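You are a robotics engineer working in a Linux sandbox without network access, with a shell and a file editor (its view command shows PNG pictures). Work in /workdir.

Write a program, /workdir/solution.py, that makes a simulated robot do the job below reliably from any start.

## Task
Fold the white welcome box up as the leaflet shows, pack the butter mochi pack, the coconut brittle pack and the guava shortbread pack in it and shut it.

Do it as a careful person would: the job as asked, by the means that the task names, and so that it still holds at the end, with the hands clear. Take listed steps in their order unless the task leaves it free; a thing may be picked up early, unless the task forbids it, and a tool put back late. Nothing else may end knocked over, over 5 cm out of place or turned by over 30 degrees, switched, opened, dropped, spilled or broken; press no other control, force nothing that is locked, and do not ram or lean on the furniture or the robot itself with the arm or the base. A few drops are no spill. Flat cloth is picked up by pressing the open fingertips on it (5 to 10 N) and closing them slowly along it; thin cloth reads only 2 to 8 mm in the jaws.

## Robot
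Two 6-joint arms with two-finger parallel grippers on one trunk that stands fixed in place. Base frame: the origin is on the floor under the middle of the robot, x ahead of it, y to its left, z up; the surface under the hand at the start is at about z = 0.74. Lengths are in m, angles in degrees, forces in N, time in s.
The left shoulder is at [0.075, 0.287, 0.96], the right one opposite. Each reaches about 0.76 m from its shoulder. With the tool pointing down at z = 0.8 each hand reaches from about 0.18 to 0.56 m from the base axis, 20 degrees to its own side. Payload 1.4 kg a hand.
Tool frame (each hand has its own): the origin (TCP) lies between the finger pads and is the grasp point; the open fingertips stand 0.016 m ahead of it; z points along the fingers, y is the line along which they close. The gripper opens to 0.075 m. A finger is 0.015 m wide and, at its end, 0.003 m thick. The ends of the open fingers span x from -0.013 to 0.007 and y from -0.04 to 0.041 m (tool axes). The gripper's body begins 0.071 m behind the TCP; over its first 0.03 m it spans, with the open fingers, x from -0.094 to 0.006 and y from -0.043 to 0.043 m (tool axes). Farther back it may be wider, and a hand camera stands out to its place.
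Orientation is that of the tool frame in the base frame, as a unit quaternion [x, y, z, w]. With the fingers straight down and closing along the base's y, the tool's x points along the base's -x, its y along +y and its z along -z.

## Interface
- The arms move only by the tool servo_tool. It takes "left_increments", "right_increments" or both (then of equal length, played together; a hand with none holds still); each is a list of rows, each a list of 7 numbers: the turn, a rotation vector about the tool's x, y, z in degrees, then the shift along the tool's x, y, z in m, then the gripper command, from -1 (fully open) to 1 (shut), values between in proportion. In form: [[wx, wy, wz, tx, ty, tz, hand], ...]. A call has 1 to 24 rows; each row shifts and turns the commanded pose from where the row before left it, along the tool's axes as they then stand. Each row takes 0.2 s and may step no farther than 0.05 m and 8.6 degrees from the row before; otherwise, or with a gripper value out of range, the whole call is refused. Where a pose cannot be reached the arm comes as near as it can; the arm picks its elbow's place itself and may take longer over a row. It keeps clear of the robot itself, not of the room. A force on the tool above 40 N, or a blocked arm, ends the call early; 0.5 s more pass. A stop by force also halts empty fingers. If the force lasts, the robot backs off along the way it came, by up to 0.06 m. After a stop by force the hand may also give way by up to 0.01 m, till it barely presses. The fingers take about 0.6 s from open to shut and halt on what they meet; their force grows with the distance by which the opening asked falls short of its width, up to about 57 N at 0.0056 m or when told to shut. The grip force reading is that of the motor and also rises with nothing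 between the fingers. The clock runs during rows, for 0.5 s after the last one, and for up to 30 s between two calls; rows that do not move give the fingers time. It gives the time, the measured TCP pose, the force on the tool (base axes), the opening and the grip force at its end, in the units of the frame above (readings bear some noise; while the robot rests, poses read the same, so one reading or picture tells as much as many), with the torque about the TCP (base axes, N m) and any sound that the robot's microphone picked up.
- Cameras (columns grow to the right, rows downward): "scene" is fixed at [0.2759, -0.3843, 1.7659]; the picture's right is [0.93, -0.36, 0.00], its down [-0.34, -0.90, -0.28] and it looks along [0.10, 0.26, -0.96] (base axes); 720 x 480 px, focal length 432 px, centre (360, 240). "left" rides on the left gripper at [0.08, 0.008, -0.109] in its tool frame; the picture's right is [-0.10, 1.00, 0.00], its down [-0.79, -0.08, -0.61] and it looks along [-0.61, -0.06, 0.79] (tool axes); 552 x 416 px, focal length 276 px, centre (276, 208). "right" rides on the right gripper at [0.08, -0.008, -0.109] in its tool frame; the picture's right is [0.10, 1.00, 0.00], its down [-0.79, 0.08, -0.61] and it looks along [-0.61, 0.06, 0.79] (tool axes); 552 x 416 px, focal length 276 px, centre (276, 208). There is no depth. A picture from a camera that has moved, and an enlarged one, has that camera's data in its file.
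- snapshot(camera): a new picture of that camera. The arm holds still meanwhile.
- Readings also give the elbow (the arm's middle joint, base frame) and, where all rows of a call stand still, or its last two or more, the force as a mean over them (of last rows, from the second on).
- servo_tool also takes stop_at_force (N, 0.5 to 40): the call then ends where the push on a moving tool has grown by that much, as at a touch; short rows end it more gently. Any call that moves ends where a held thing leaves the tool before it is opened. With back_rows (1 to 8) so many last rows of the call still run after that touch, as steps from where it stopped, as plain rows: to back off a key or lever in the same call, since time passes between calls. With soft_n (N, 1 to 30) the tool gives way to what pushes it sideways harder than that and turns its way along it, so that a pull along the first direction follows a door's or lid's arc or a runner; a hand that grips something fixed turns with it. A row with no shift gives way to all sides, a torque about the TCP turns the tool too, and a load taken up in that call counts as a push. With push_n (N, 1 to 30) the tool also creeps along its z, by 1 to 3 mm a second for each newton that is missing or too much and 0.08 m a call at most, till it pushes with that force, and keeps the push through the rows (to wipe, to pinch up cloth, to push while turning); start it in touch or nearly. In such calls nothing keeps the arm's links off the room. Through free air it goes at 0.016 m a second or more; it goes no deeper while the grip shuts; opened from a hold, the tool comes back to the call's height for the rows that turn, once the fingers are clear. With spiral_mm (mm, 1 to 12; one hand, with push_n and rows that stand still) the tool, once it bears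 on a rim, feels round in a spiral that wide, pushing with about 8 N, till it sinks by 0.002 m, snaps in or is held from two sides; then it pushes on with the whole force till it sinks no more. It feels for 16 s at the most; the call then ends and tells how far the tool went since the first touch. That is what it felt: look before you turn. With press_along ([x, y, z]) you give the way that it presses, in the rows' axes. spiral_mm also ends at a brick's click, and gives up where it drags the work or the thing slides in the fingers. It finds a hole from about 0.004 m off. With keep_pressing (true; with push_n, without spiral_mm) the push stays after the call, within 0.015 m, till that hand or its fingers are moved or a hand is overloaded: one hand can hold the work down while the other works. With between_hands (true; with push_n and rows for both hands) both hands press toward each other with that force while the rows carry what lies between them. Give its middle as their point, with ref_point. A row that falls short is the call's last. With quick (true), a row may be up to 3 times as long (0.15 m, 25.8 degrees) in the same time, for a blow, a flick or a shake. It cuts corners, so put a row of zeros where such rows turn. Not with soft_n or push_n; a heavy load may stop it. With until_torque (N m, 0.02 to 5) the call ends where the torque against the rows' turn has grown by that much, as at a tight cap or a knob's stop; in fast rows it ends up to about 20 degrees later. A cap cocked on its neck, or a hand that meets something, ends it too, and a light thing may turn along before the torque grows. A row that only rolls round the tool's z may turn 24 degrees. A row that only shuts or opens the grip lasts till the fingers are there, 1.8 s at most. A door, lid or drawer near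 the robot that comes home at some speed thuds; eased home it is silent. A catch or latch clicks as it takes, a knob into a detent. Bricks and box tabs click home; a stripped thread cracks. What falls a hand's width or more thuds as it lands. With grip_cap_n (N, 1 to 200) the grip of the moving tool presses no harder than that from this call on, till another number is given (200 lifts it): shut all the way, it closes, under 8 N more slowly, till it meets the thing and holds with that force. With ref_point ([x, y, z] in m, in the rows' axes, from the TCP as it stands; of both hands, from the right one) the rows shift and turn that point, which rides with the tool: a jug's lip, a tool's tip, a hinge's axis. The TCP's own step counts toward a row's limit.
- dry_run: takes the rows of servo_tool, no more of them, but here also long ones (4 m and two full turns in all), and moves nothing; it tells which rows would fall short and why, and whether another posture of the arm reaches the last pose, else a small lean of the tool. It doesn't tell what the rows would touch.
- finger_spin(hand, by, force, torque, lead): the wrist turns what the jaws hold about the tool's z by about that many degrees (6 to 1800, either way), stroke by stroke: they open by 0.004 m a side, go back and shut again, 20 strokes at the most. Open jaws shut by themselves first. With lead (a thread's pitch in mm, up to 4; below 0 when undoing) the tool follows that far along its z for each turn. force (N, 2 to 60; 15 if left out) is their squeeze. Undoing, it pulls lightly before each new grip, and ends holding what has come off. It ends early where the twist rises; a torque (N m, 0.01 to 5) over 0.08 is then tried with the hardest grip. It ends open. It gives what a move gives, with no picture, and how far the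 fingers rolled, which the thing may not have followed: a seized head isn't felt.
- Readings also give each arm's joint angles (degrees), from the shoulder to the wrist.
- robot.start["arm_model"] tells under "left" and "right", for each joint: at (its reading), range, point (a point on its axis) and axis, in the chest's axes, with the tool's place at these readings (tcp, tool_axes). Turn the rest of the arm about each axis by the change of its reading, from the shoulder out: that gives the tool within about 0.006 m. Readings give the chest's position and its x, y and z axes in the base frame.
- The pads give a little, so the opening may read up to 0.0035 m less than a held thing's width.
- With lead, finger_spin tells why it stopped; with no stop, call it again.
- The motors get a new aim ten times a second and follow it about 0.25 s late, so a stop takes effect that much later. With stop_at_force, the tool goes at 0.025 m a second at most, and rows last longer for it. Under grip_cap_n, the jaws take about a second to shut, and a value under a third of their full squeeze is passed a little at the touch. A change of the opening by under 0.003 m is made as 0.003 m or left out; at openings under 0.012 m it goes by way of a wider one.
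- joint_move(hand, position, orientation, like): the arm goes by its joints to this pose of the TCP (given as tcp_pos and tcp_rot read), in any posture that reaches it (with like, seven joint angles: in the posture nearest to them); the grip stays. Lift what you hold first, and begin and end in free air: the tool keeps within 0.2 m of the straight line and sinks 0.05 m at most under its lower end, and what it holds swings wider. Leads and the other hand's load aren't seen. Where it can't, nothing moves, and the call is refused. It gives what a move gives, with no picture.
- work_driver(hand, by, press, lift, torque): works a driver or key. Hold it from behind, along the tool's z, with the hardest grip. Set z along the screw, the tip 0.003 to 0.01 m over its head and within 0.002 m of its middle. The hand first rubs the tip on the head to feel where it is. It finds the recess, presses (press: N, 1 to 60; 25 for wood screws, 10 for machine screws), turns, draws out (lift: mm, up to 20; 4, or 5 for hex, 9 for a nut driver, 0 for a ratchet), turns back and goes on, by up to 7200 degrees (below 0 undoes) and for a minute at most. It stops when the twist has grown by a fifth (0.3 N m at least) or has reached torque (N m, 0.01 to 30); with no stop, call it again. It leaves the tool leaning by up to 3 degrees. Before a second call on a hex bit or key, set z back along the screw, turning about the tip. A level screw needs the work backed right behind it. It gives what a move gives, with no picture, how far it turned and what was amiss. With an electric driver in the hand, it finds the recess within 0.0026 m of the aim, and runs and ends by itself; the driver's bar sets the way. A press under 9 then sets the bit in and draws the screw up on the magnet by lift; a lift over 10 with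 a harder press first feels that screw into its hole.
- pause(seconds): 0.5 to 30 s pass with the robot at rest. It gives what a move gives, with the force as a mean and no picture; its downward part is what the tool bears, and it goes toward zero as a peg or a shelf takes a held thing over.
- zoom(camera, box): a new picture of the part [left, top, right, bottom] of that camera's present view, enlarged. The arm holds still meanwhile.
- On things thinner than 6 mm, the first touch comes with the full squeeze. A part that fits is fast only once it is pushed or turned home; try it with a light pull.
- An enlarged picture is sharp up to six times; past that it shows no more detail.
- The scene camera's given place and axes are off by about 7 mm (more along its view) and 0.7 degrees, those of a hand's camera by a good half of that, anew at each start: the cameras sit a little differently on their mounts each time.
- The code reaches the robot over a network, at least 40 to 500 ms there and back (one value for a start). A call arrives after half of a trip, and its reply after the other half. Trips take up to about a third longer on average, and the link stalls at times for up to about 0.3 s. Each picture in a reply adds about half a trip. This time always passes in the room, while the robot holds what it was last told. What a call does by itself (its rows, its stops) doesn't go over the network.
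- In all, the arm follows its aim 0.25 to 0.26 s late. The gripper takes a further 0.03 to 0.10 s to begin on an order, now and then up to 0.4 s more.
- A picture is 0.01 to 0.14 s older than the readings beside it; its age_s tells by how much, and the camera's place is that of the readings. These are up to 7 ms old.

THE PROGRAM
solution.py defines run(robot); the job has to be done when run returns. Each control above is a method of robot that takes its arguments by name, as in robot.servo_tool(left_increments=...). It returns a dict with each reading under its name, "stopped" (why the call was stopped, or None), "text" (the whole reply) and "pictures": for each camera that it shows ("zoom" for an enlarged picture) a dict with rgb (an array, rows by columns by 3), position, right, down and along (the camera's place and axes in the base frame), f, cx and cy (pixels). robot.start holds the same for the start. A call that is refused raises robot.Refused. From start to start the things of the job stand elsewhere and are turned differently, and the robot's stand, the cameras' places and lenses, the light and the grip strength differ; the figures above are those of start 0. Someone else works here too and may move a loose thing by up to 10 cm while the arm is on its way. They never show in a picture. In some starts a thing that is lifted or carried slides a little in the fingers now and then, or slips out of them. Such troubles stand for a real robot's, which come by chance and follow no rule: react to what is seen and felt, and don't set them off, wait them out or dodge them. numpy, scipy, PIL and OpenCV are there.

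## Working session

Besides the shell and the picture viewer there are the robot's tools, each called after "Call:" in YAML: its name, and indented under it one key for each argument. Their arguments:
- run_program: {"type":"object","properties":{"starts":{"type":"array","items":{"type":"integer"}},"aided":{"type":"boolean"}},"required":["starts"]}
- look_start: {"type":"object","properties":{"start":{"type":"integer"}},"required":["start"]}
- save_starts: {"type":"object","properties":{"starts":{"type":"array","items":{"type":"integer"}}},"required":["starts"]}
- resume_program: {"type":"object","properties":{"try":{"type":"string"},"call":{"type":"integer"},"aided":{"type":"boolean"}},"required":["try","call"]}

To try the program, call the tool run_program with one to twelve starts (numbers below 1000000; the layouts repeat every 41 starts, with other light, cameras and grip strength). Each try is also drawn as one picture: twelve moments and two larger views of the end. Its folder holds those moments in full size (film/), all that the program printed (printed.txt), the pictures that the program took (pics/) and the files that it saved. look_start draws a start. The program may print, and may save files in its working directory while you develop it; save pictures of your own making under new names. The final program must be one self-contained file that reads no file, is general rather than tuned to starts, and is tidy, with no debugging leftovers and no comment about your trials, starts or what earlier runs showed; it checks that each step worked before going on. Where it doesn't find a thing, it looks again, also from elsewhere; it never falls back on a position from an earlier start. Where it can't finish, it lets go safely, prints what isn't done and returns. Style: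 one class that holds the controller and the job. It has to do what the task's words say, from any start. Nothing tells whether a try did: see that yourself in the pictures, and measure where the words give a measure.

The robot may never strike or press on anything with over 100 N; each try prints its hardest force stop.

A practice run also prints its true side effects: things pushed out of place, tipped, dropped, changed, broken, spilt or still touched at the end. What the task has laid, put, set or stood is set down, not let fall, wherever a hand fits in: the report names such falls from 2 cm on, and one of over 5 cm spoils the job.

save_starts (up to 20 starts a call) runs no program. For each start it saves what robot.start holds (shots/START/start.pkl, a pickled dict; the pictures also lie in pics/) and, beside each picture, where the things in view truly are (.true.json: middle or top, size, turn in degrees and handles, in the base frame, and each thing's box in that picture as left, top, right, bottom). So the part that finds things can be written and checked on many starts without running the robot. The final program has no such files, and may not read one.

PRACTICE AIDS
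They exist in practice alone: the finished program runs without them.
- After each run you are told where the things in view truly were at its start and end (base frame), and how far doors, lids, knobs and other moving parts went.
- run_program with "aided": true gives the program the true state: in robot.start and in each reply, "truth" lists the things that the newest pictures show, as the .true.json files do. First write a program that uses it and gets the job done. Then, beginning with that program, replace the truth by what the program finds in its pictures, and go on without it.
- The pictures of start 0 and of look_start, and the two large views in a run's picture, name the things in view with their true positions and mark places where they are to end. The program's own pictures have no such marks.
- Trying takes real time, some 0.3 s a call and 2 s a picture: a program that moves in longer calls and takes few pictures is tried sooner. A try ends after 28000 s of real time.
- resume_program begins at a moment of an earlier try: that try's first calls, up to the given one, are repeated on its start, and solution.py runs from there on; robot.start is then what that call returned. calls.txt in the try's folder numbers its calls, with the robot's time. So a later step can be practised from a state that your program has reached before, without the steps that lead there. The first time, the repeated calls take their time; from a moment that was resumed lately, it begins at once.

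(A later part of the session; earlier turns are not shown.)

```bash
cd /workdir; sed -n 860,1300p solution.py
```

```text
    def approach(self, hand, target, opening, height=0.845):
        """Goes over the pose that target() gives, looks at the box from there, and goes down to where it then is."""
        for _ in range(0 if self.holder else 4):
            p, rot = target()[:2]
            self.hover(hand, p, rot, opening, height)
            self.look(hand)
            if np.linalg.norm(target()[0] - p) < 20 * MM:
                break
        p, rot = target()[:2]
        heights = [up * MM for up in (55, 45, 30, 15, 0) if not up or self.room(hand, [(p + UP * up * MM, rot)]) > 4]
        self.travel(hand, p + UP * heights[0], rot, opening, height)
        self.follow(hand, [(p + UP * up, rot) for up in heights[1:]])

    def calibrate(self):
        """Looks at the flat blank with both hands from several postures, and finds what is amiss in the arms."""
        sights, tips = [], {}
        self.flaws = {hand: FLAW_MEAN.copy() for hand in HANDS}
        stations = {"right": [(40, 0, 110, 0, 0, 90), (0, -40, 60, 0, 0, 45), (60, -40, 170, -35, -20, 45),
                              (120, 200, 110, -35, 0, 45), (120, 40, 60, 0, 25, -45), (0, -40, 60, 20, 0, -45),
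                              (60, -60, 110, -30, -15, -90), (120, 160, 60, -15, 25, -90)],
                    "left": [(60, -60, 110, 10, 10, 0), (120, -20, 110, -15, -15, 0), (170, -60, 60, 45, 25, 45),
                             (0, -40, 60, 45, -20, 45), (-40, -80, 60, -15, 25, 45), (170, -200, 170, -20, 25, 0),
                             (0, -200, 110, 45, 0, -90), (120, -40, 150, -15, 25, -90)]}
        for hand, spots in stations.items():
            lights = []
            for x, y, z, lean, pitch, roll in spots:
                upright = frame(-UP, turn(UP, roll) @ [-1, 0, 0])
                rot = self.eased(hand, self.at(x, y, z), spin([-lean, -pitch, 0]) @ upright)
                if self.inverse(hand, self.at(x, y, z), rot)[1] < 3:
                    continue
                self.travel(hand, self.at(x, y, z) - rot[:, 2] * TIP, rot, 75)
                view = self.view(hand)
                lights.append(view["light"])
                view["spread"] = [0.3, 0.3, 8, 2.5, 2.5, 0.3]
                shape, seen, _ = self.locate(view, [(tilt, 54, 9, 6) for tilt in TILTS], FLAT, enough=0.8)
                shape, seen, information = refine({**seen, "spread": [8, 8, 8, 3, 3, 3]}, shape, FLAT * 1e-4)
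                good, total = agreement(seen, shape)
                if good > 0.8 * total > 50:
                    scatter = np.linalg.inv(information[-6:, -6:]) + np.diag([0.5] * 3 + [0.1] * 3) ** 2
                    sights.append((seen, shape, np.linalg.inv(np.linalg.cholesky(scatter))))
                    tips[hand] = {**view, "light": np.percentile(lights, 70, axis=0)}
                    self.adjust(sights, tips if len(lights) > 2 else {})
            self.park(hand)
            if sum(seen["hand"] == hand for seen, _, _ in sights) < 3:
                return False
        return True

    def adjust(self, sights, tips):
        """Fits the arms' flaws and the blank's pose to where the cameras saw themselves and the fingertips."""
        corners = np.array([[5.5, -39.5, TIP / MM], [5.5, 39.5, TIP / MM]])

        def tip_pixels(hand, flaws):
            eye, axes = self.mounts[hand]
            return pixels({**tips[hand], "eye": eye + flaws[12:15], "rot": spin(flaws[15:]) @ axes}, corners)

        seen_tips = {hand: [fingertip(tips[hand]["light"], near) for near in tip_pixels(hand, FLAW_MEAN)] for hand in tips}

        def misfits(x):
            flaws = dict(zip(HANDS, x[3:].reshape(2, -1)))
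            parts = [(x[:3] - self.shape[:3]) / [30, 30, 3]] + [(f - FLAW_MEAN) / FLAW_SPREAD for f in flaws.values()]
            parts += [np.ravel(tip_pixels(hand, flaws[hand]) - seen_tips[hand]) for hand in tips]
            for seen, shape, whiten in sights:
                camera = self.camera(seen["hand"], seen["tool"], seen["q"], flaws[seen["hand"]])
                rot = turn(UP, shape[2] - x[2])
                eye = rot @ (camera["eye"] - [*x[:2], 0]) + [*shape[:2], 0]
                twist = rot @ camera["rot"] @ seen["rot"].T
                parts.append(whiten @ np.r_[eye + twist @ (seen["pivot"] - seen["eye"]) - seen["pivot"], spin_of(twist)])
            return np.concatenate(parts)

        fit = least_squares(misfits, np.r_[self.shape[:3], np.ravel([self.flaws[hand] for hand in HANDS])],
                            loss="soft_l1", f_scale=2, max_nfev=12)
        self.shape[:3] = fit.x[:3]
        self.flaws = dict(zip(HANDS, fit.x[3:].reshape(2, -1)))
        self.command = {hand: self.pose(hand) for hand in HANDS}

    # ---------------------------------------------------------------- folding

    def pinch(self, name, over, dwell, bias, standing):
        """Pins a panel's parent with one finger and works the panel up with the other.

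        A low panel is taken by its free edge and rocked up; one that stands is folded over and held there.
        On a flat one both fingers must touch down, one on the card and one on the desk: the bias tilts the hand.
        Gives how much nearer to the crease than it was set down the pinning finger came as the jaws closed."""
        hand = "right"
        _, point, outward, depth = CREASES[name]
        angle = self.angle(name)
        flat, low = angle < 9, not standing
        inset = min(66.5 - depth * max(cos(max(angle - 8, 0)), 0), depth + 8)
        level = bias - np.degrees(CARD / 75) if flat else 0
        slid = lost = 0.0

        def pose(lean, width, pitch, side, up=0.0):
            inward = -self.along(*outward)
            axis = np.cross(UP, inward)
            rot = turn(axis, lean) @ turn(inward, pitch) @ frame(-UP, side * axis)
            middle = self.at(*point, CARD + up) + (inward * (inset + slid) - turn(axis, lean) @ inward * width / 2) * MM
            return middle - rot @ [0.007 if side * pitch < 0 else -0.008 if pitch else 0, 0, TIP], rot

        def scope(grip):
            """A grip's merit, and the steepest lean that the arm reaches with it."""
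            q, spare = self.inverse(hand, *pose(level, 75, *grip, 15))
            for lean in range(26 if flat else 38 if low else 44, 19, -3):
                leant = pose(lean, depth, *grip)
                brushes = "wing" in name and self.spacing(["lid flap"], gripper_points(leant, depth)) < 12
                if self.inverse(hand, *leant, q)[1] > 6 and not brushes:
                    break
            return lean - abs(grip[0]) * (0.8 if flat else 0.2) + 5 * min(spare, 4) + spare / 50, lean, grip

        pitches = (0, 8, -8, 16, -16) if flat else (0, 12, -12, 24, -24)
        _, steepest, grip = max(map(scope, itertools.product(pitches, (1, -1))))
        self.approach(hand, lambda: pose(level, 75, *grip, 4), 75)
        self.touch(hand)
        load, inward, whole = 25, -self.along(*outward), True
        pivot = self.at(*point, CARD) + inward * inset * MM
        up = self.slack(hand, *pose(level, 75, *grip), pivot) / MM

        def pressed(lean, width, shove=0.0, short=0.0):
            """The tool leant about its pinned finger, with the jaws told to close this much past the width."""
            push = shove * inward - load * UP
            return (*self.bearing(hand, *pose(lean, width, *grip, up), push, pivot + inward * slid * MM), width - short)

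        def press(*step, gain=0.15, **options):
            """Makes a step, unless one was stopped, and trims the load; gives the pinned fingertip's inward place."""
            nonlocal up, whole
            if whole:
                whole = self.move(hand, [pressed(*step)], **options)
                up = np.clip(up - gain * (load - self.force(hand)[2]), -10, 14)
            return self.pose(hand)[0] @ inward / MM + self.width(hand) / 2

        for count in (4, 1):
            first = press(level, 75, gain=0.3, count=count, grip_cap_n=200)
        if low:
            lean = level
            for _ in range(10):
                before = self.width(hand)
                last = press(lean, before - 2, 0, 8, count=2, grip_cap_n=10 if flat else 14)
                if before - self.width(hand) < 1:
                    if before < depth + inset + 2.5 or not flat:
                        break
                    lean += 0.8
            load = 28.5 + 3.5 * inward @ unit((pivot - self.shoulder(hand)) * [1, 1, 0])
            if flat:
                press(lean, self.width(hand), 0, 8, count=2)
                last = press(lean, self.width(hand), 3, 8, count=3, grip_cap_n=22)
            pinned = self.width(hand) - depth * cos(angle)
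            slid, lost = last - first, inset - pinned
            for more in np.linspace(0, steepest - level, 2 + steepest // 5)[1:] if lost < 20 else []:
                rise = min(depth * sin(angle) + pinned * sin(more), depth)
                lean, width = level + more, pinned * cos(more) + np.sqrt(depth ** 2 - rise ** 2) - more / 9
                short = min(8, width - pinned * sin(over - 17) / sin(over - 17 - more))
                press(lean, width, 5, short, grip_cap_n=22 if flat and more < 16 else 15)
        else:
            for bend in np.linspace(30, over, int(over / 11)):
                x, z = max(0.75 * depth * cos(bend) + inset, 9), 0.75 * depth * sin(bend) - CARD
                lean = np.clip(np.degrees(np.arctan2(z, x)), 0, steepest)
                shove = np.interp(bend, (50, 110, 150, 175), (0, 9, 9, 5))
                press(lean, x / cos(lean), shove, gain=0.22, count=2, grip_cap_n=30)
        if whole:
            self.wait(4 if low else dwell)
            load = 16
            widths = np.linspace(self.width(hand), 75, 11)[1:]
            self.move(hand, [pressed(lean, width, 2) for width in widths], grip_cap_n=200)
        self.unpin(hand)
        most = min(0.66 * over + 8, 105 if whole else 90)
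        self.measure(hand, vantages(name), {name: (max(int(angle) - 12, -2), int(most), 2)})
        return lost

    def unpin(self, hand):
        """Eases a leaning hand off the card and opens it away from its lower finger, then raises it."""
        (p, rot), first = self.pose(hand), self.width(hand)
        if first < 70:
            across = rot[:, 1] * np.sign(rot[2, 1])
            self.move(hand, [(p + (3 * UP + across * (width - first) / 2) * MM, rot, width)
                             for width in np.linspace(first, 75, 8)], grip_cap_n=200)
        self.lift(hand, 20)

    def crease(self, name, x, over, dwell, rest):
        """With the box at this x, folds a panel up from the desk and bends it over, so that it stays standing.

        A pinning finger that slides bears too little of the load; jaws that close on nothing were tilted too far."""
        bias, stalled = -0.5, False
        for _ in range(20):
            before = self.angle(name)
            flat = before < 9
            self.station(x, 12 if flat else 25)
            lost = self.pinch(name, over, dwell, bias, before > (32 if stalled else 44))
            if self.angle(name) > rest:
                return
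            stalled = not stalled and self.angle(name) < before + 5
            rest -= self.angle(name) > rest - 5
            bias += flat * (-1.3 if lost > 30 else np.clip((lost - 5) / 8, -0.6, 1))
        raise RuntimeError("the %s would not fold up" % name)

    def station(self, x, within=10):
        """Brings the box to this x in its row, square to the robot as soon as it has a wall to be moved by."""
        centre = np.array([x, self.row])
        if self.angle("right side") > 55:
            self.carry(centre, 180, within)
        else:
            self.slide(centre, max(within, 13))

    def slide(self, centre, within):
        """Slides the flat blank over the table with two fingertips pressed on its base."""
        hand = "right"
        for _ in range(3):
            if np.linalg.norm(centre - self.shape[:2] * MM) < within * MM:
                return
            self.approach(hand, lambda: (self.at(25, 0, 8) + UP * TIP, frame(-UP, self.along(1, 0))), 75)
            self.touch(hand)
            p, rot = self.pose(hand)
            way = np.r_[centre - self.shape[:2] * MM, 0]
            length = np.linalg.norm(way) / MM
            twist = np.clip(wrap(180 - self.shape[2]), -0.3 * length, 0.3 * length)
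            up = self.slack(hand, p, rot)
            for s in np.linspace(0, 1.05, 3 + int(length / 12)):
                push = min(9, s * length) * unit(way) - 18 * UP
                self.move(hand, [self.bearing(hand, p + way * s + UP * up, turn(UP, twist * s) @ rot, push)], count=2)
                up -= 0.2 * MM * (18 - self.force(hand)[2])
            self.shape[:3] += *(self.pose(hand)[0] - p)[:2] / MM, twist / 2
            self.lift(hand, 80)
            self.look(hand)

    def carry(self, centre, yaw, within):
        """Moves the box over the table by the side wall that faces the robot."""
        hand = "right"

        def poses(side):
            way, twist = np.r_[centre - self.shape[:2] * MM, 0], wrap(yaw - self.shape[2])
            p, middle = self.at(88.5, 0, 18) + UP * TIP, self.at(0, 0)
            return [(middle + way * s + turn(UP, twist * s) @ (p - middle),
                     turn(UP, twist * s) @ frame(-UP, self.along(0, side))) for s in np.linspace(0, 1, 6)]

        for _ in range(3):
            if np.linalg.norm(centre / MM - self.shape[:2]) < within and abs(wrap(yaw - self.shape[2])) < within / 2:
                return
            side = max((1, -1), key=lambda side: self.room(hand, poses(side)))
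            self.approach(hand, lambda: (poses(side)[0][0] + self.along(1, 0) * 6 * MM, poses(side)[0][1]), 40)
            self.move(hand, [(*poses(side)[0], 0)], count=6, grip_cap_n=25)
            if self.width(hand) > 1:
                self.move(hand, poses(side), step=0.012, sweep=4)
                self.follow(hand, poses(side)[-1:], tries=3, sink=0)
                self.shape[:3] = *centre / MM, yaw
            self.jaws(hand, 30, count=2, grip_cap_n=200)
            self.lift(hand, 50)
            self.measure(hand, vantages("right side")[1:], {"right side": (50, 104, 2)})

    def apart(self, hand, poses, least):
        """An orientation, leaning away from the other hand, with which all of poses(orientation) are in reach."""
        side = 1 if hand == "right" else -1
        away = unit((poses(np.eye(3))[0][0] - self.shoulder(hand)) * [1, 1, 0])
        best = -np.inf, None
        for more in range(0, 56, 4):
            rot = frame(self.along(0, side) * -np.tan(np.radians(least)) + away * np.tan(np.radians(more)) - UP,
                        self.along(1, 0))
            way = poses(rot)
            spare = self.room(hand, [(way[0][0] + UP * 45 * MM, way[0][1])] + way)
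            if spare > best[0]:
                best = spare + 1, rot
            if spare > 8:
                break
        return best[1]

    def hold(self, hand, x, y):
        """Pins the base to the table with the shut fingers."""
        def pose(rot):
            return self.at(x, y, CARD + 5) - rot[:, 2] * TIP, rot

        rot = self.apart(hand, lambda rot: [pose(rot)], 18)
        self.approach(hand, lambda: pose(rot), 0)
        self.touch(hand)
        self.bear_down(hand)

    def withdraw(self, hand):
        """Takes a hand up and out of the other one's way."""
        if self.pose(hand)[0][2] < 0.86:
            self.lift(hand, 70)
        p = self.at(40, 230 if hand == "right" else -320, 200)
        self.hover(hand, p, frame(-UP, self.along(1, 0)), self.opening[hand])

    def bend_over(self, name, over, lower):
        """Pushes a standing side over and down with the shut right fingers, so that it springs back to square."""
        hand, first, depth = "right", min(self.angle(name) - 8, 80), CREASES[name][3]

        def pose(angle, rot, clear=0.0):
            hinge, out, _, normal = self.panel(name, angle)
            radius, points = depth - np.interp(angle, (70, 135), (18, 12 + lower)), finger_points() @ rot.T
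            points = points[points @ out < (depth + 1 - radius) * MM + max(0, np.min(points @ out))]
            tip = hinge + (self.along(0, 1) * 50 + out * radius - normal * (CARD / 2 + clear)) * MM
            return tip - normal * np.max(points @ normal) - rot[:, 2] * TIP, rot

        angles = np.linspace(first, 135, 6)[1:]
        rot = self.apart(hand, lambda rot: [pose(first, rot, 7)] + [pose(a, rot) for a in angles], 10)
        self.approach(hand, lambda: pose(first, rot, 7), 0)
        self.follow(hand, [pose(a, rot) for a in angles])
        lead = 0.0
        for angle, push in np.linspace((135, 6), (over, 22), 8)[1:]:
            _, out, _, normal = self.panel(name, angle)
            p, lateral = pose(angle, rot)[0], min(push + 2, 18)
            self.move(hand, [self.bearing(hand, p + out * lead, rot, normal * [lateral, lateral, push])], count=2)
            lead = np.clip(lead + 0.5 * (p - self.pose(hand)[0]) @ out, -8 * MM, 8 * MM)
        self.wait(4)
        self.move(hand, [pose(a, rot, 4) for a in (135, 110, 92)], count=2)
        self.lift(hand)
        front, back = (ear for ear in CREASES if CREASES[ear][0] == name)
        self.measure(hand, vantages(name), {name: (64, 108, 2), back: (-60, 10, 4)})
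        self.shape = self.bent({front: self.angle(back)})

    def fold_ear(self, name, hand, dwell):
        """Sweeps an ear in and far past square with the shut fingers, while the other hand holds the base.

        The fingers push low and rise as they go, or the ear's corner would dig into the card below."""
        wall, (side, end), _, length = CREASES[name]
        sign = np.sign(side)

        def pose(angle, clear=0.0):
            height = np.interp(angle, (-5, 70, 150), (9, 25, 11))
            radius = np.interp(angle, (30, 90), (length - 10, 38))
            hinge = self.at(sign * (88 + 45 * cos(self.angle(wall)) * (1 if clear else 0.4)), end, height)
            fold = turn(UP, sign * np.sign(end) * angle)
            out, normal = fold @ self.along(0, end), fold @ self.along(-sign, 0)
            rot = turn(self.along(1, 0), -12 * np.sign(end)) @ frame(-UP, self.along(1, 0))
            if sign > 0:
                rot = rot @ turn(UP, -np.sign(end) * np.interp(angle, (30, 150), (-45, 0)))
            else:
                rot = turn(self.along(0, 1), np.interp(angle, (70, 125), (0, 25))) @ rot
            tip = hinge + out * radius * MM
            for _ in range(3):
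                rot = self.eased(hand, tip, rot, 7)
                points = finger_points() @ rot.T
                points = points[points[:, 2] < (48 - height if clear else 42 - height) * MM]
                tip = (hinge + out * (radius * MM - np.mean(points @ out))
                       - normal * ((CARD / 2 + clear) * MM + np.max(points @ normal)))
            return tip - rot[:, 2] * TIP, rot

        first = min(self.angle(name) - 5, 80)
        angles = np.r_[np.arange(first + 20, 152, 24), 160, 160]
        self.approach(hand, lambda: pose(first, 9), 0)
        if self.follow(hand, [pose(a) for a in angles], most=12):
            self.wait(dwell)
            self.move(hand, [pose(a, 4) for a in (120, 85)])
        self.lift(hand, 50)
        self.measure(hand, [(np.clip(side, -20, 65), 1.7 * end, 0)], {name: (-60, 112, 2)})

    def front_pose(self, u, z, lean, width, pitch):
        """The left tool with its inner fingertip u inside the front crease and z over the table."""
        rot = turn(self.along(0, 1), pitch) @ turn(self.along(1, 0), lean) @ frame(-UP, self.along(1, 0))
        inner = np.sign(rot[:, 1] @ self.along(0, 1)) * rot[:, 1]
        return self.at(0, u - 91.5, z) - inner * width / 2 * MM - rot[:, 2] * TIP, rot, width

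    def front_way(self, rows):
        """The left tool's poses for rows of front_pose, pitched outward as far as the arm needs to reach them."""
        for pitch in range(0, 44, 4):
            way = [self.front_pose(*row, pitch) for row in rows]
            if self.room("left", way) > 7:
                break
        return way

    def wall_grip(self, y, out=0.0):
        """The right tool's pose for gripping the side wall that faces the robot."""
        p = self.at(88.5 + out, y, 18) + UP * TIP
        return p, max((frame(-UP, self.along(0, side)) for side in (1, -1)), key=lambda rot: self.room("right", [(p, rot)]))

    def fold_sides(self):
        self.survey(PACKS)
        rows = [row for row in self.shape[1] - np.arange(0, 41, 10) if row == self.shape[1] or row > -250]
        self.row = max(rows, key=lambda row: min(6, *(self.gap([x, row, 180]) for x in (400, self.inboard / MM)))) * MM
        self.crease("right side", self.inboard, 135, 4, 62)
        self.crease("left side", 0.40, 135, 4, 62)

    def square_sides(self):
        """Bends both sides far over, while the left hand holds the base, so that they stand square."""
        self.station(np.interp(self.row, (-0.26, -0.19), (0.385, 0.415)))
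        for name, x in (("right side", 0), ("left side", 42)):
            self.withdraw("right")
            if self.holder:
                self.lift("left")
            self.hold("left", x, -40)
            over, lower = 157, 0
            for _ in range(4):
                self.bend_over(name, over, lower)
                if self.angle(name) > 89:
                    break
                slipped = self.angle(name) < 81
                over, lower = min(over + 5 * (not slipped), 166), min(lower + 5 * slipped, 10)
            if self.angle(name) < 82:
                raise RuntimeError("the %s would not stand square" % name)

    def fold_ears(self):
        for end, pusher, dwell, rest in (("back", "right", 3, 83), ("front", "left", 0.5, 76)):
            if end == "front":
                self.withdraw("left")
                self.hold("right", 0, 40)
            for name in ("right %s ear" % end, "left %s ear" % end):
                for _ in range(4):
                    self.fold_ear(name, pusher, dwell)
                    if self.angle(name) > rest:
                        break
                else:
                    raise RuntimeError("the %s would not fold in" % name)
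        self.withdraw("right")
        self.shape = self.bent({side: min(self.angle(side), 87) for side in ("right side", "left side")})

    def reach_under(self):
        """Tips the tray back by its near wall and slips the left fingers under the inner wall's free end."""
        rows = [(-116, 30, 53, 0), (-92, 29, 53, 0), (-70, 29, 53, 0), (-69, 46, 46, 0), (-58, 60, 38, 0), (-38, 72, 33, 0),
                (-20, 76, 30, 0), (-60, 62, 38, 0), (-110, 55, 40, 0)]
        self.station(np.interp(self.row, (-0.26, -0.19), (0.385, 0.415)), 35)
        self.hover("left", *self.front_way(rows)[0])
        self.look("left")
        way = self.front_way(rows)
        self.approach("right", lambda: self.wall_grip(0, 2), 45)
        p, rot = self.wall_grip(0)
        self.move("right", [(p, rot, 0)], count=6, grip_cap_n=30)
        hinge, tilt = self.at(0, 91.5), turn(self.along(1, 0), -13)
        self.move("right", [(hinge + tilt @ (p - hinge) + UP * 3 * MM, tilt @ rot)], count=5)
        self.travel("left", *way[0])
        self.follow("left", way[1:3])
        self.move("right", [(p, rot)], count=5)
        self.follow("left", way[3:7])
        self.wait(4)
        self.move("left", way[7:])
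        self.jaws("right", 40, count=2, grip_cap_n=200)
        self.lift("right")
        self.measure("left", [(0, -170, 0)], {"front wall": (0, 70, 2)})

    def roll(self, rows):
        """Takes the inner wall over the ears along these rows, clamps it to the front wall and draws it down."""
        hand = "left"
        rows = rows + [(21, 34, 17, 45), (18, 23, 10, 37), (16, 13, 4, 32), (15, 6, 2, 30), (15, 18, 2, 30)]
        self.withdraw(hand)
        self.hold("right", 0, 45)
        self.hover(hand, *self.front_way(rows)[0])
        self.glance(hand, "front wall")
        *way, high = self.front_way(rows)
        self.approach(hand, lambda: way[0], way[0][2])
        self.follow(hand, way[1:-5])
        self.follow(hand, way[-5:], limit=0)
        self.jaws(hand, 4, count=7)
        for _ in range(3):
            if "click" not in self.heard:
```

```bash
cd /workdir; sed -n 1300,1720p solution.py
```

```text
            if "click" not in self.heard:
                self.draw_down(*high[:2])
        self.jaws(hand, 30, count=3, grip_cap_n=200)
        self.lift(hand)
        self.withdraw(hand)
        self.lift("right")
        self.shape = self.bent({"front wall": 90, "wall top": 85, "inner wall": 92, "right side": 90, "left side": 90,
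                                "right front ear": 90, "left front ear": 90})

    def draw_down(self, p, rot):
        """Bears down on the clamped walls and eases the grip till the fingers slip and drag the inner one along."""
        hand = "left"
        self.jaws(hand, 16, count=3, grip_cap_n=200)
        self.follow(hand, [(p, rot)], tries=3, limit=0)
        lowest = self.pose(hand)[0][2] - 11 * MM
        self.jaws(hand, 0, count=4)
        for cap in [22] * 8 + [18] * 3 + [15, 15, 12, 12, 9, 9, 6, 6]:
            self.shift(hand, -UP * 2.5 * MM * (self.force(hand)[2] < 21), grip_cap_n=cap)
            if "click" in self.heard or self.pose(hand)[0][2] < lowest:
                break
        self.move(hand, [(self.pose(hand)[0] - UP * 2 * MM, rot)])

    def seat(self):
        """Presses the wall top down, so that the tabs go right home."""
        hand = "right"
        rot = turn(self.along(1, 0), -7) @ frame(-UP, self.along(0, 1))
        self.approach(hand, lambda: (self.at(0, -84.5, 57) - rot[:, 2] * TIP, rot), 0)
        self.touch(hand)
        p = self.pose(hand)[0]
        for load in (14, 22):
            self.move(hand, [self.bearing(hand, p, rot, -load * UP)], count=2)
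        self.lift(hand)

    def roll_front(self):
        """Stands the front wall up and rolls the inner wall over till its tabs click; again if it springs back."""
        angle, self.heard = self.angle("front wall"), ""
        rows = [(-104 * cos(angle) - 14, 100 * sin(angle) - 10, 42, 0), (-58, 60, 38, 0), (-41, 72, 31, 20),
                (-21, 79, 28, 50), (-1, 80, 28, 58), (17, 76, 28, 58), (30, 66, 28, 58), (30, 54, 26, 56), (24, 44, 23, 52)]
        for _ in range(4):
            if self.angle("wall top") > 30:
                rows = [(-12, 76, 30, 75), (10, 76, 30, 75), (35, 72, 30, 70), (46, 64, 30, 58), (38, 52, 26, 50),
                        (27, 42, 21, 46)]
            self.roll(rows)
            self.seat()
            if "click" in self.heard:
                self.shape = self.bent({"wall top": 93, "inner wall": 86})
                return
            self.shape = self.bent({"front wall": 50, "wall top": 54, "inner wall": 57})
        raise RuntimeError("the front wall's tabs did not click home")

    # ---------------------------------------------------------------- packing

    def spot_packs(self, view):
        """Notes the places of the packs that a view shows plainly, and gives their names."""
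        found = {name: find_pack(view, name) for name in PACKS}
        seen = {name: place for name, (place, share) in found.items() if share > 0.75}
        self.places.update(seen)
        return set(seen)

    def survey(self, names):
        """Looks for these packs with the left hand from several sides, and last with the scene camera."""
        missing = set(names)
        for x, y, z, roll in ((0.27, 290, 1.0, 0), (0.39, 350, 0.94, 0), (0.33, 220, 1.0, 0), (0.44, 40, 0.94, 0),
                              (0.47, 270, 0.94, 0), (0.28, 90, 1.0, 0), (0.44, 330, 0.94, 60), (0.44, 170, 0.94, -60)):
            spot = np.array([x, (self.shape[1] + y) * MM, z])
            self.hover("left", spot, frame(-UP, turn(UP, roll) @ [-1, 0, 0]), 75)
            missing -= self.spot_packs(self.view("left"))
            if not missing:
                break
        self.park("left")
        if missing:
            missing -= self.spot_packs(self.overview(np.array([0.45, 0.0, TABLE]), (300, 380)))
        if missing:
            raise RuntimeError("the %s is not to be seen" % " and the ".join(missing))

    def gap(self, goal):
        """How near (mm) the flat blank comes to the packs on its way to this place and turn."""
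        way = np.linspace(self.shape[:3], goal, 8)
        rims = np.vstack([RIM_PLACE @ turn(UP, yaw)[:2, :2].T + (x, y) for x, y, yaw in way])
        return min(outside(pack_corners(*entry)[:4, :2], rims).min() for entry in self.places.items())

    def footprint(self, name):
        """The corners of a pack in the box's frame (mm)."""
        return (pack_corners(name, self.places[name])[:4, :2] - self.shape[:2]) @ self.axes()[:2, :2]

    def stowed(self, name):
        """Whether a pack lies square in the box, clear of where the lid's wings and flap will go."""
        x, y = self.footprint(name).T
        return np.abs(x).max() < 75 and -82 < y.min() and y.max() < 90 and np.ptp(y) < PACKS[name][0][0] + 20

    def slot(self, name):
        """The places where a pack is lowered into the box, behind those that lie there, and to which it nudges them up."""
        others = [other for other in PACKS if other != name and self.stowed(other)]
        behind = max([-75] + [self.footprint(other)[:, 1].max() for other in others])
        front = max(-66, -71 + sum(PACKS[other][0][0] + 6.5 for other in others))
        half = PACKS[name][0][0] / 2
        ys = min(behind + 18 + half, 80 - half), max(front, behind - 4) + half
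        return [np.r_[self.at(5, min(y, ys[0]))[:2] / MM, self.shape[2]] for y in ys]

    def spacing(self, panels, points):
        """How far (mm) these points stay from these panels."""
        gaps = []
        for panel, rot, shift in zip(PANELS, *layout(self.shape)):
            if panel in panels:
                local = (points - shift) @ rot
                gaps.append(np.maximum(outside(outline(panel), local[:, :2]), np.abs(local[:, 2] - CARD / 2) - CARD / 2))
        return np.min(gaps)

    def clearance(self, name, pose, opening):
        """How far (mm) the gripper stays from the box and from the packs other than this one."""
        points = gripper_points(pose, opening)
        gaps = [self.spacing(PANELS, points)]
        for other in set(PACKS) - {name}:
            corners = pack_corners(other, self.places[other])
            gaps.append(np.maximum(outside(corners[:4, :2], points[:, :2]), points[:, 2] - corners[4, 2]).min())
        return min(gaps)

    def pack_way(self, start, goal, grip):
        """The tool's poses that carry a pack from place to place: low over the desk, higher over the box's walls."""
        places = np.linspace(start, goal, 3 + int(max(np.linalg.norm((goal - start)[:2]) / 25, abs(goal - start)[2] / 20)))
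        near = np.array([outside(pack_corners(next(iter(PACKS)), place)[:4, :2], self.walls()).min() < 35
                         or np.linalg.norm(place[:2] - self.shape[:2]) < 100 for place in places])
        return [pack_pose(place, grip, 75 if high else 32) for place, high in zip(places, near)]

    def walls(self):
        """Points (mm) along the tray's walls."""
        return np.array([self.at(*point)[:2] / MM for s in range(-90, 91, 10)
                         for point in ((s, -92), (s, 90), (88, s), (-88, s))])

    def route(self, name, hand, goals, pitches, leans=(0,), skews=(0,)):
        """The plainest way for this hand to take a pack to one of the goals: hand, grip, start, end and opening.

        Jaws that come down askew turn the pack as they shut."""
        width, best = PACKS[name][0][0], (np.inf, None)
        choices = [(np.abs(choice) @ [0.1, 0.3, 0.12, 0.14], *choice)
                   for choice in itertools.product(pitches, leans, (0, -21, 21), skews)]
        for (cost, *grip, skew), flip in itertools.product(sorted(choices), (0, 180)):
            start, opening = self.places[name] + [0, 0, flip], width + 18 + abs(skew) / 2
            start += grip[2] * (turn(UP, start[2]) - turn(UP, start[2] + skew))[:, 0] + [0, 0, skew]
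            first = pack_pose(start, grip, self.floor(name))
            if cost >= best[0] or self.room(hand, [first, pack_pose(start, grip, 32)]) < 4:
                continue
            free = self.clearance(name, first, opening)
            for (rank, goal), around in itertools.product(enumerate(goals if free > -2 else []), (0, 180)):
                twist = (goal[2] - start[2] + 90) % 180 - 90
                end = np.r_[goal[:2], start[2] + twist - around * np.sign(twist)]
                last = pack_pose(end, grip, CARD)
                total = cost + 0.8 * max(0, 6 - free) + abs(end - start)[2] / 180 + rank / 6
                if (total < best[0] and self.room(hand, [last]) > 4 and self.clearance(name, last, width + 2) > 1
                        and self.room(hand, [first, *self.pack_way(start, end, grip), last]) > 3):
                    best = total, (hand, grip, start, end, opening)
        return best[1]

    def plan(self, name, hands=HANDS):
        """A route for a pack: into the box, or else to the free strip before it, which both hands reach."""
        stages = []
        for y, x in itertools.product((-150, -136, -200), (0, -50, 50, -100)):
            stage = np.r_[self.at(x, y)[:2] / MM, self.shape[2]]
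            rim = np.linspace(*pack_corners(name, stage)[[[0, 3], [1, 2]], :2], 9).reshape(-1, 2)
            gaps = [outside(pack_corners(other, self.places[other])[:4, :2], rim).min() for other in set(PACKS) - {name}]
            if min(gaps) > 14 and np.linalg.norm(self.places[name][:2] - stage[:2]) > 25:
                stages.append(stage)
        ways = [(hand, self.slot(name)[:1], (0, 10, -10, 20)) for hand in reversed(hands)]
        ways += [(hand, stages, (0, 12, -12, 24, -24, 34, 44), (0, 10, -10), (0, 22, -22)) for hand in hands]
        return next(filter(None, (self.route(name, *way) for way in ways)), None)

    def floor(self, name):
        """How high over the desk a pack lies (mm)."""
        return CARD * (np.abs(self.footprint(name).mean(0)).max() < 80)

    def transfer(self, name, hand, grip, start, end, opening):
        """Takes a pack with a light grip and sets it down at the end of its route."""
        width = PACKS[name][0][0]
        self.travel(hand, *pack_pose(start, grip, 34 + 8 * self.floor(name)), opening)
        self.follow(hand, [pack_pose(start, grip, self.floor(name) + up) for up in (28, 22, 10, 0)])
        self.move(hand, [(*self.command[hand], 0)], count=8, grip_cap_n=5)
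        if abs(self.width(hand) - width) < 6 and self.move(hand, self.pack_way(start, end, grip), step=0.015, sweep=5):
            ends = [end]
            if np.linalg.norm(end[:2] - self.shape[:2]) < 90:
                self.glance(hand)
                ends = [np.r_[place[:2], end[2] + (place[2] - end[2] + 90) % 180 - 90] for place in self.slot(name)]
            way = [(ends[0], up) for up in (66, 45, 28)] * (len(ends) - 1) + [(ends[0], 12), (ends[-1], 6)]
            self.follow(hand, [pack_pose(place, grip, up) for place, up in way], tries=2)
            self.follow(hand, [pack_pose(ends[-1], grip, 2 * (len(ends) - 1) - 0.5)], tries=2)
            self.places[name] = ends[-1]
        self.jaws(hand, min(75, max(self.width(hand), width) + 7), count=4)
        self.lift(hand, 70)

    def find(self, hand, name, rot):
        """Looks for a pack from over its last place, or from as near as the upright hand comes; else all around."""
        out = np.r_[self.places[name][:2] * MM, 0] - self.shoulder(hand)
        short = max(0, np.linalg.norm(out) - 0.47)
        spot = self.shoulder(hand) + out - unit(out) * short + UP * (0.865 + short / 2)
        self.hover(hand, spot, frame(-UP, -out if short > 0.05 else rot[:, 0]), 75)
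        view = self.view(hand)
        if np.linalg.norm(self.places[name][:2] - self.shape[:2]) < 90:
            self.glance(hand)
        if name not in self.spot_packs(view):
            self.aside("right")
            self.survey([name])

    def pack(self):
        """Puts the packs in the box in their order; one that blocks the way goes first."""
        self.station(0.43, 15)
        self.park("right")
        self.survey(PACKS)
        for _ in range(24):
            left = [name for name in PACKS if not self.stowed(name)]
            name, plan = next(((name, plan) for name in left for plan in [self.plan(name)] if plan), (None, None))
            if not plan:
                break
            hand, grip, start = plan[:3]
            self.aside("left" if hand == "right" else "right")
            self.find(hand, name, pack_pose(start, grip)[1])
            plan = self.plan(name, [hand])
            if plan and np.linalg.norm(self.places[name][:2] - start[:2]) < 30:
                self.transfer(name, *plan)
                self.find(hand, name, self.command[hand][1])
        if left:
            raise RuntimeError("the %s could not be packed" % " and the ".join(left))

    def aside(self, hand):
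        """Parks a hand unless it is far from the box and the packs."""
        if self.pose(hand)[0][1] * (1 if hand == "left" else -1) < 0.36:
            self.park(hand)

    # ---------------------------------------------------------------- shutting

    def fold_flap(self):
        self.row = np.clip(-0.08, self.shape[1] * MM + 0.05, self.shape[1] * MM + 0.12)
        self.aside("left")
        self.crease("lid flap", 0.41, 115, 4, 56)

    def fold_wings(self):
        for name, x in (("left lid wing", 0.41), ("right lid wing", max(0.445, self.inboard - 0.01))):
            self.crease(name, x, 125, 3, 62)
            self.crease(name, x, 164, 3, 92)
        self.measure("right", vantages("lid flap"), {"lid flap": (10, 84, 2)})
        if self.angle("lid flap") < 50:
            self.crease("lid flap", 0.43, 115, 4, 56)

    def lid_point(self, wall, lid, x, s, out):
        """A point s from the lid's crease and so far out from its inner face, at these angles."""
        rot, shift = (part[PANELS.index("lid")] for part in layout(self.bent({"back wall": wall, "lid": lid})))
        return (rot @ [x, CREASES["lid"][1][1] + s, CARD / 2 + out] + shift) * MM

    def measure_lid(self):
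        """Gives the sum of the back wall's and the lid's angles: 180 when the box is shut.

        A shut lid's rims lie on the tray's, so it is the packs that tell whether the box is open."""
        self.hover("right", self.at(40, -10, 290), frame(-UP, self.along(1, 0)), 75, 0.99)
        view = self.look("right", "back wall")
        shares = [share for place, share in (find_pack(view, name) for name in PACKS)
                  if share and np.linalg.norm(place[:2] - self.shape[:2]) < 100]
        if sum(shares) > 1.5 or self.angle("back wall") < 60:
            self.shape = self.bent({"back wall": min(self.angle("back wall"), 46), "lid": min(self.angle("lid"), 54)})
            self.measure("right", [(50, 30, 0), (50, 190, 0)], {"back wall": (0, 72, 4), "lid": (0, 64, 2)}, 290)
        else:
            self.measure("right", [(20, 130, 0), (50, 165, 0)], {"lid": (24, 100, 1)}, 165, -35)
        return self.angle("back wall") + self.angle("lid")

    def steady(self):
        """Sets the shut left fingers against the front wall, so that the box cannot slide while the lid goes up."""
        rows = [(-18, 35, 40, 0), (-10, 25, 40, 0), (-3, 25, 40, 0)]
        self.approach("left", lambda: self.front_way(rows)[0], 0)
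        self.follow("left", self.front_way(rows)[1:])

    def raise_lid(self):
        """Stands the back wall and the lid up by the near wing, which swivels in the fingers, till they stay raised."""
        hand = "right"

        def pose(wall, lean, tilt):
            swivel = turn(self.along(1, 0), lean * wall / 85 - wall) @ frame(-UP, self.along(0, 1))
            return self.lid_point(wall, 0, 79, 105, 28), turn(self.along(1, 0), wall) @ turn(self.along(0, 1), tilt) @ swivel

        grips = [(lean, -7) for lean in range(55, 20, -5)] + [(25, 0), (25, 5), (20, 5)]
        for _ in range(3):
            first, angles = self.angle("back wall"), np.linspace(self.angle("back wall"), 85, 7)
            grip = next((grip for grip in grips if self.room(hand, [pose(a, *grip) for a in angles]) > 6), grips[-1])
            self.approach(hand, lambda: pose(first, *grip), 36, 0.87)
            self.jaws(hand, 0, count=5, grip_cap_n=14)
            if self.width(hand) > 1:
                self.follow(hand, [pose(a, *grip) for a in angles[1:]])
                self.wait(4)
                self.follow(hand, [pose(65, *grip), pose(45, grip[0], -9)])
            self.jaws(hand, 36, count=3, grip_cap_n=200)
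            p, rot = self.command[hand]
            self.move(hand, [(p - rot[:, 2] * 50 * MM, rot)])
            if self.measure_lid() > 25:
                return
        raise RuntimeError("the lid would not stay raised")

    def lid_pose(self, wall, lid, clear=0.0):
        """The right tool with its shut fingers on the lid's outer face."""
        total = wall + lid
        lean = np.interp(total, (15, 50, 90, 160), (-43, -37, -25, -28))
        rot = turn(self.along(1, 0), lean) @ frame(-UP, self.along(1, 0))
        s = np.interp(total, (15, 45, 90, 150), (150, 140, 120, 95))
        hinge = self.lid_point(wall, lid, 0, 0, 0)
        out, normal = unit(self.lid_point(wall, lid, 0, 1, 0) - hinge), unit(self.lid_point(wall, lid, 0, 0, 1) - hinge)
        rot = self.eased("right", hinge + out * s * MM + UP * 0.03, rot)
        near = finger_points() @ rot.T
        near = near[near @ out < (174 - s) * MM + max(0, np.min(near @ out))]
        tip = hinge + out * s * MM - normal * ((CARD / 2 + clear) * MM + np.max(near @ normal))
        return tip - rot[:, 2] * TIP, rot

    def swing_lid(self):
        """Goes under the raised lid with the right fingers and pushes it over, till it stands ajar over the box."""
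        hand, wall, lid = "right", self.angle("back wall"), self.angle("lid")
        p, rot = self.lid_pose(wall, lid, 10)
        self.travel(hand, p + self.along(0, 1) * 42 * MM, rot, 0, max(0.91, self.lid_point(wall, lid, 0, 173, 0)[2] + 0.05))
        self.follow(hand, [(p, rot)])
        way = [self.lid_pose(*angles) for angles in np.linspace((wall, lid), (90, max(lid, 30)), 8)]
        way += [self.lid_pose(90, angle) for angle in (40, 50, 58, 66) if angle > lid]
        self.shape = self.bent({"back wall": 90, "lid": 66})
        return self.follow(hand, way, most=18)

    def tuck_way(self, rows):
        """The left tool's poses for rows of: the outer fingertip's y and z, the inner one's y, and the lid's slope."""
        def pose(y, z, inner, slope, pitch):
            top = 51.2 + (91.5 - inner) * np.tan(np.radians(slope))
            lean, width = np.degrees(np.arctan2(top - z, inner - y)), np.hypot(top - z, inner - y)
            return self.front_pose(inner + 91.5, top + 7.5 * sin(pitch), lean, width, pitch)

        for pitch in range(0, 44, 4):
            way = [pose(*row, pitch) for row in rows]
            if self.room("left", way) > 7:
                break
        return way

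    def tuck(self):
        """One left finger holds the lid down while the other tucks the flap in; the right fingers back the box up."""
        rows = [(-190, 122, -122, 24), (-119, 120, -51, 33), (-118, 104, -48, 26), (-112, 92, -45, 20),
                (-94, 83, -40, 19), (-84, 76, -34, 18.5), (-74, 72, -28, 18), (-67, 68, -22, 17),
                (-70, 62, -20, 13), (-77, 59, -22, 9), (-88, 60, -26, 4), (-100, 57, -31, 0)]
        p, rot = self.pose("left")
        self.move("left", [(p + UP * 2 * MM, rot), (p - rot[:, 2] * 60 * MM, rot)], count=2)
        self.travel("left", *self.tuck_way(rows)[0], 0.88)
        self.glance("left", "back wall")
        way = self.tuck_way(rows)
        self.follow("left", way[1:4])
        p, rot = self.pose("right")
        self.move("right", [(p + UP * 25 * MM, rot), (p + UP * 25 * MM + self.along(0, 1) * 0.1, rot)])
        rot = self.eased("right", self.at(0, 100, 80), turn(self.along(1, 0), -35) @ frame(-UP, self.along(1, 0)))
        behind = (125, 60), (118, 38), (104, 38), (95, 38)
        self.follow("right", [(self.at(0, y, z) - rot[:, 2] * TIP, rot) for y, z in behind])
        if self.follow("left", way[4:8], tries=2, most=16) and self.follow("left", way[8:], most=20):
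            self.wait(8)

    def press_lid(self):
        """Presses a lid that stands a little ajar right down."""
        def way(rot):
            return [(self.at(0, -60, z) - rot[:, 2] * TIP, rot) for z in (100, 85, 70, 60, 54, 50, 47)]

        rot = self.apart("left", way, 5)
        self.approach("left", lambda: way(rot)[0], 0, 0.87)
        self.follow("left", way(rot)[1:], most=16)
        self.wait(8)

    def shut(self):
        """Raises the lid, swings it over and tucks it in, till it stays shut with the hands clear."""
        total = presses = 0
        self.station(0.43, 25)
        for _ in range(10):
            if total > 155:
                presses += 1
                self.press_lid()
            else:
                self.steady()
                if total <= 25:
                    self.raise_lid()
                if self.swing_lid():
                    self.tuck()
            self.lift("left", 70)
            self.park("left", 0.88)
            if total <= 155:
                self.shift("right", self.along(0, 1) * 35 * MM)
                self.lift("right", 80)
            self.park("right", 0.88)
            self.shape = self.bent({"back wall": 88, "lid": 92, "lid flap": 88})
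            self.wait(10)
            total = self.measure_lid()
            if total > 179.5 - min(2 * presses, 5):
                self.park("right", 0.95)
                return
            self.shape = self.bent({"lid flap": 70})
        raise RuntimeError("the lid would not stay shut")

    # ---------------------------------------------------------------- the job

    def let_go(self):
        """Opens both hands a little where they are and takes them away."""
        for hand in HANDS:
            self.tare(hand)
            self.jaws(hand, self.width(hand) + 10, count=4)
            self.lift(hand, 80)
        for hand in HANDS:
            self.park(hand, 0.9)

    def work(self):
        stages = {"folding the box up": (self.get_bearings, self.fold_sides, self.square_sides, self.fold_ears,
                                         self.reach_under, self.roll_front),
                  "packing it": (self.pack,),
                  "shutting it": (self.fold_flap, self.fold_wings, self.shut)}
        for done, steps in enumerate(stages.values()):
            try:
                for step in steps:
                    step()
            except (RuntimeError, self.robot.Refused) as trouble:
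                print("Not done: %s (%s)." % (", ".join(list(stages)[done:]), trouble))
                self.let_go()
                return
        print("The box is folded, packed and shut.")


def run(robot):
    BoxPacker(robot).work()
```

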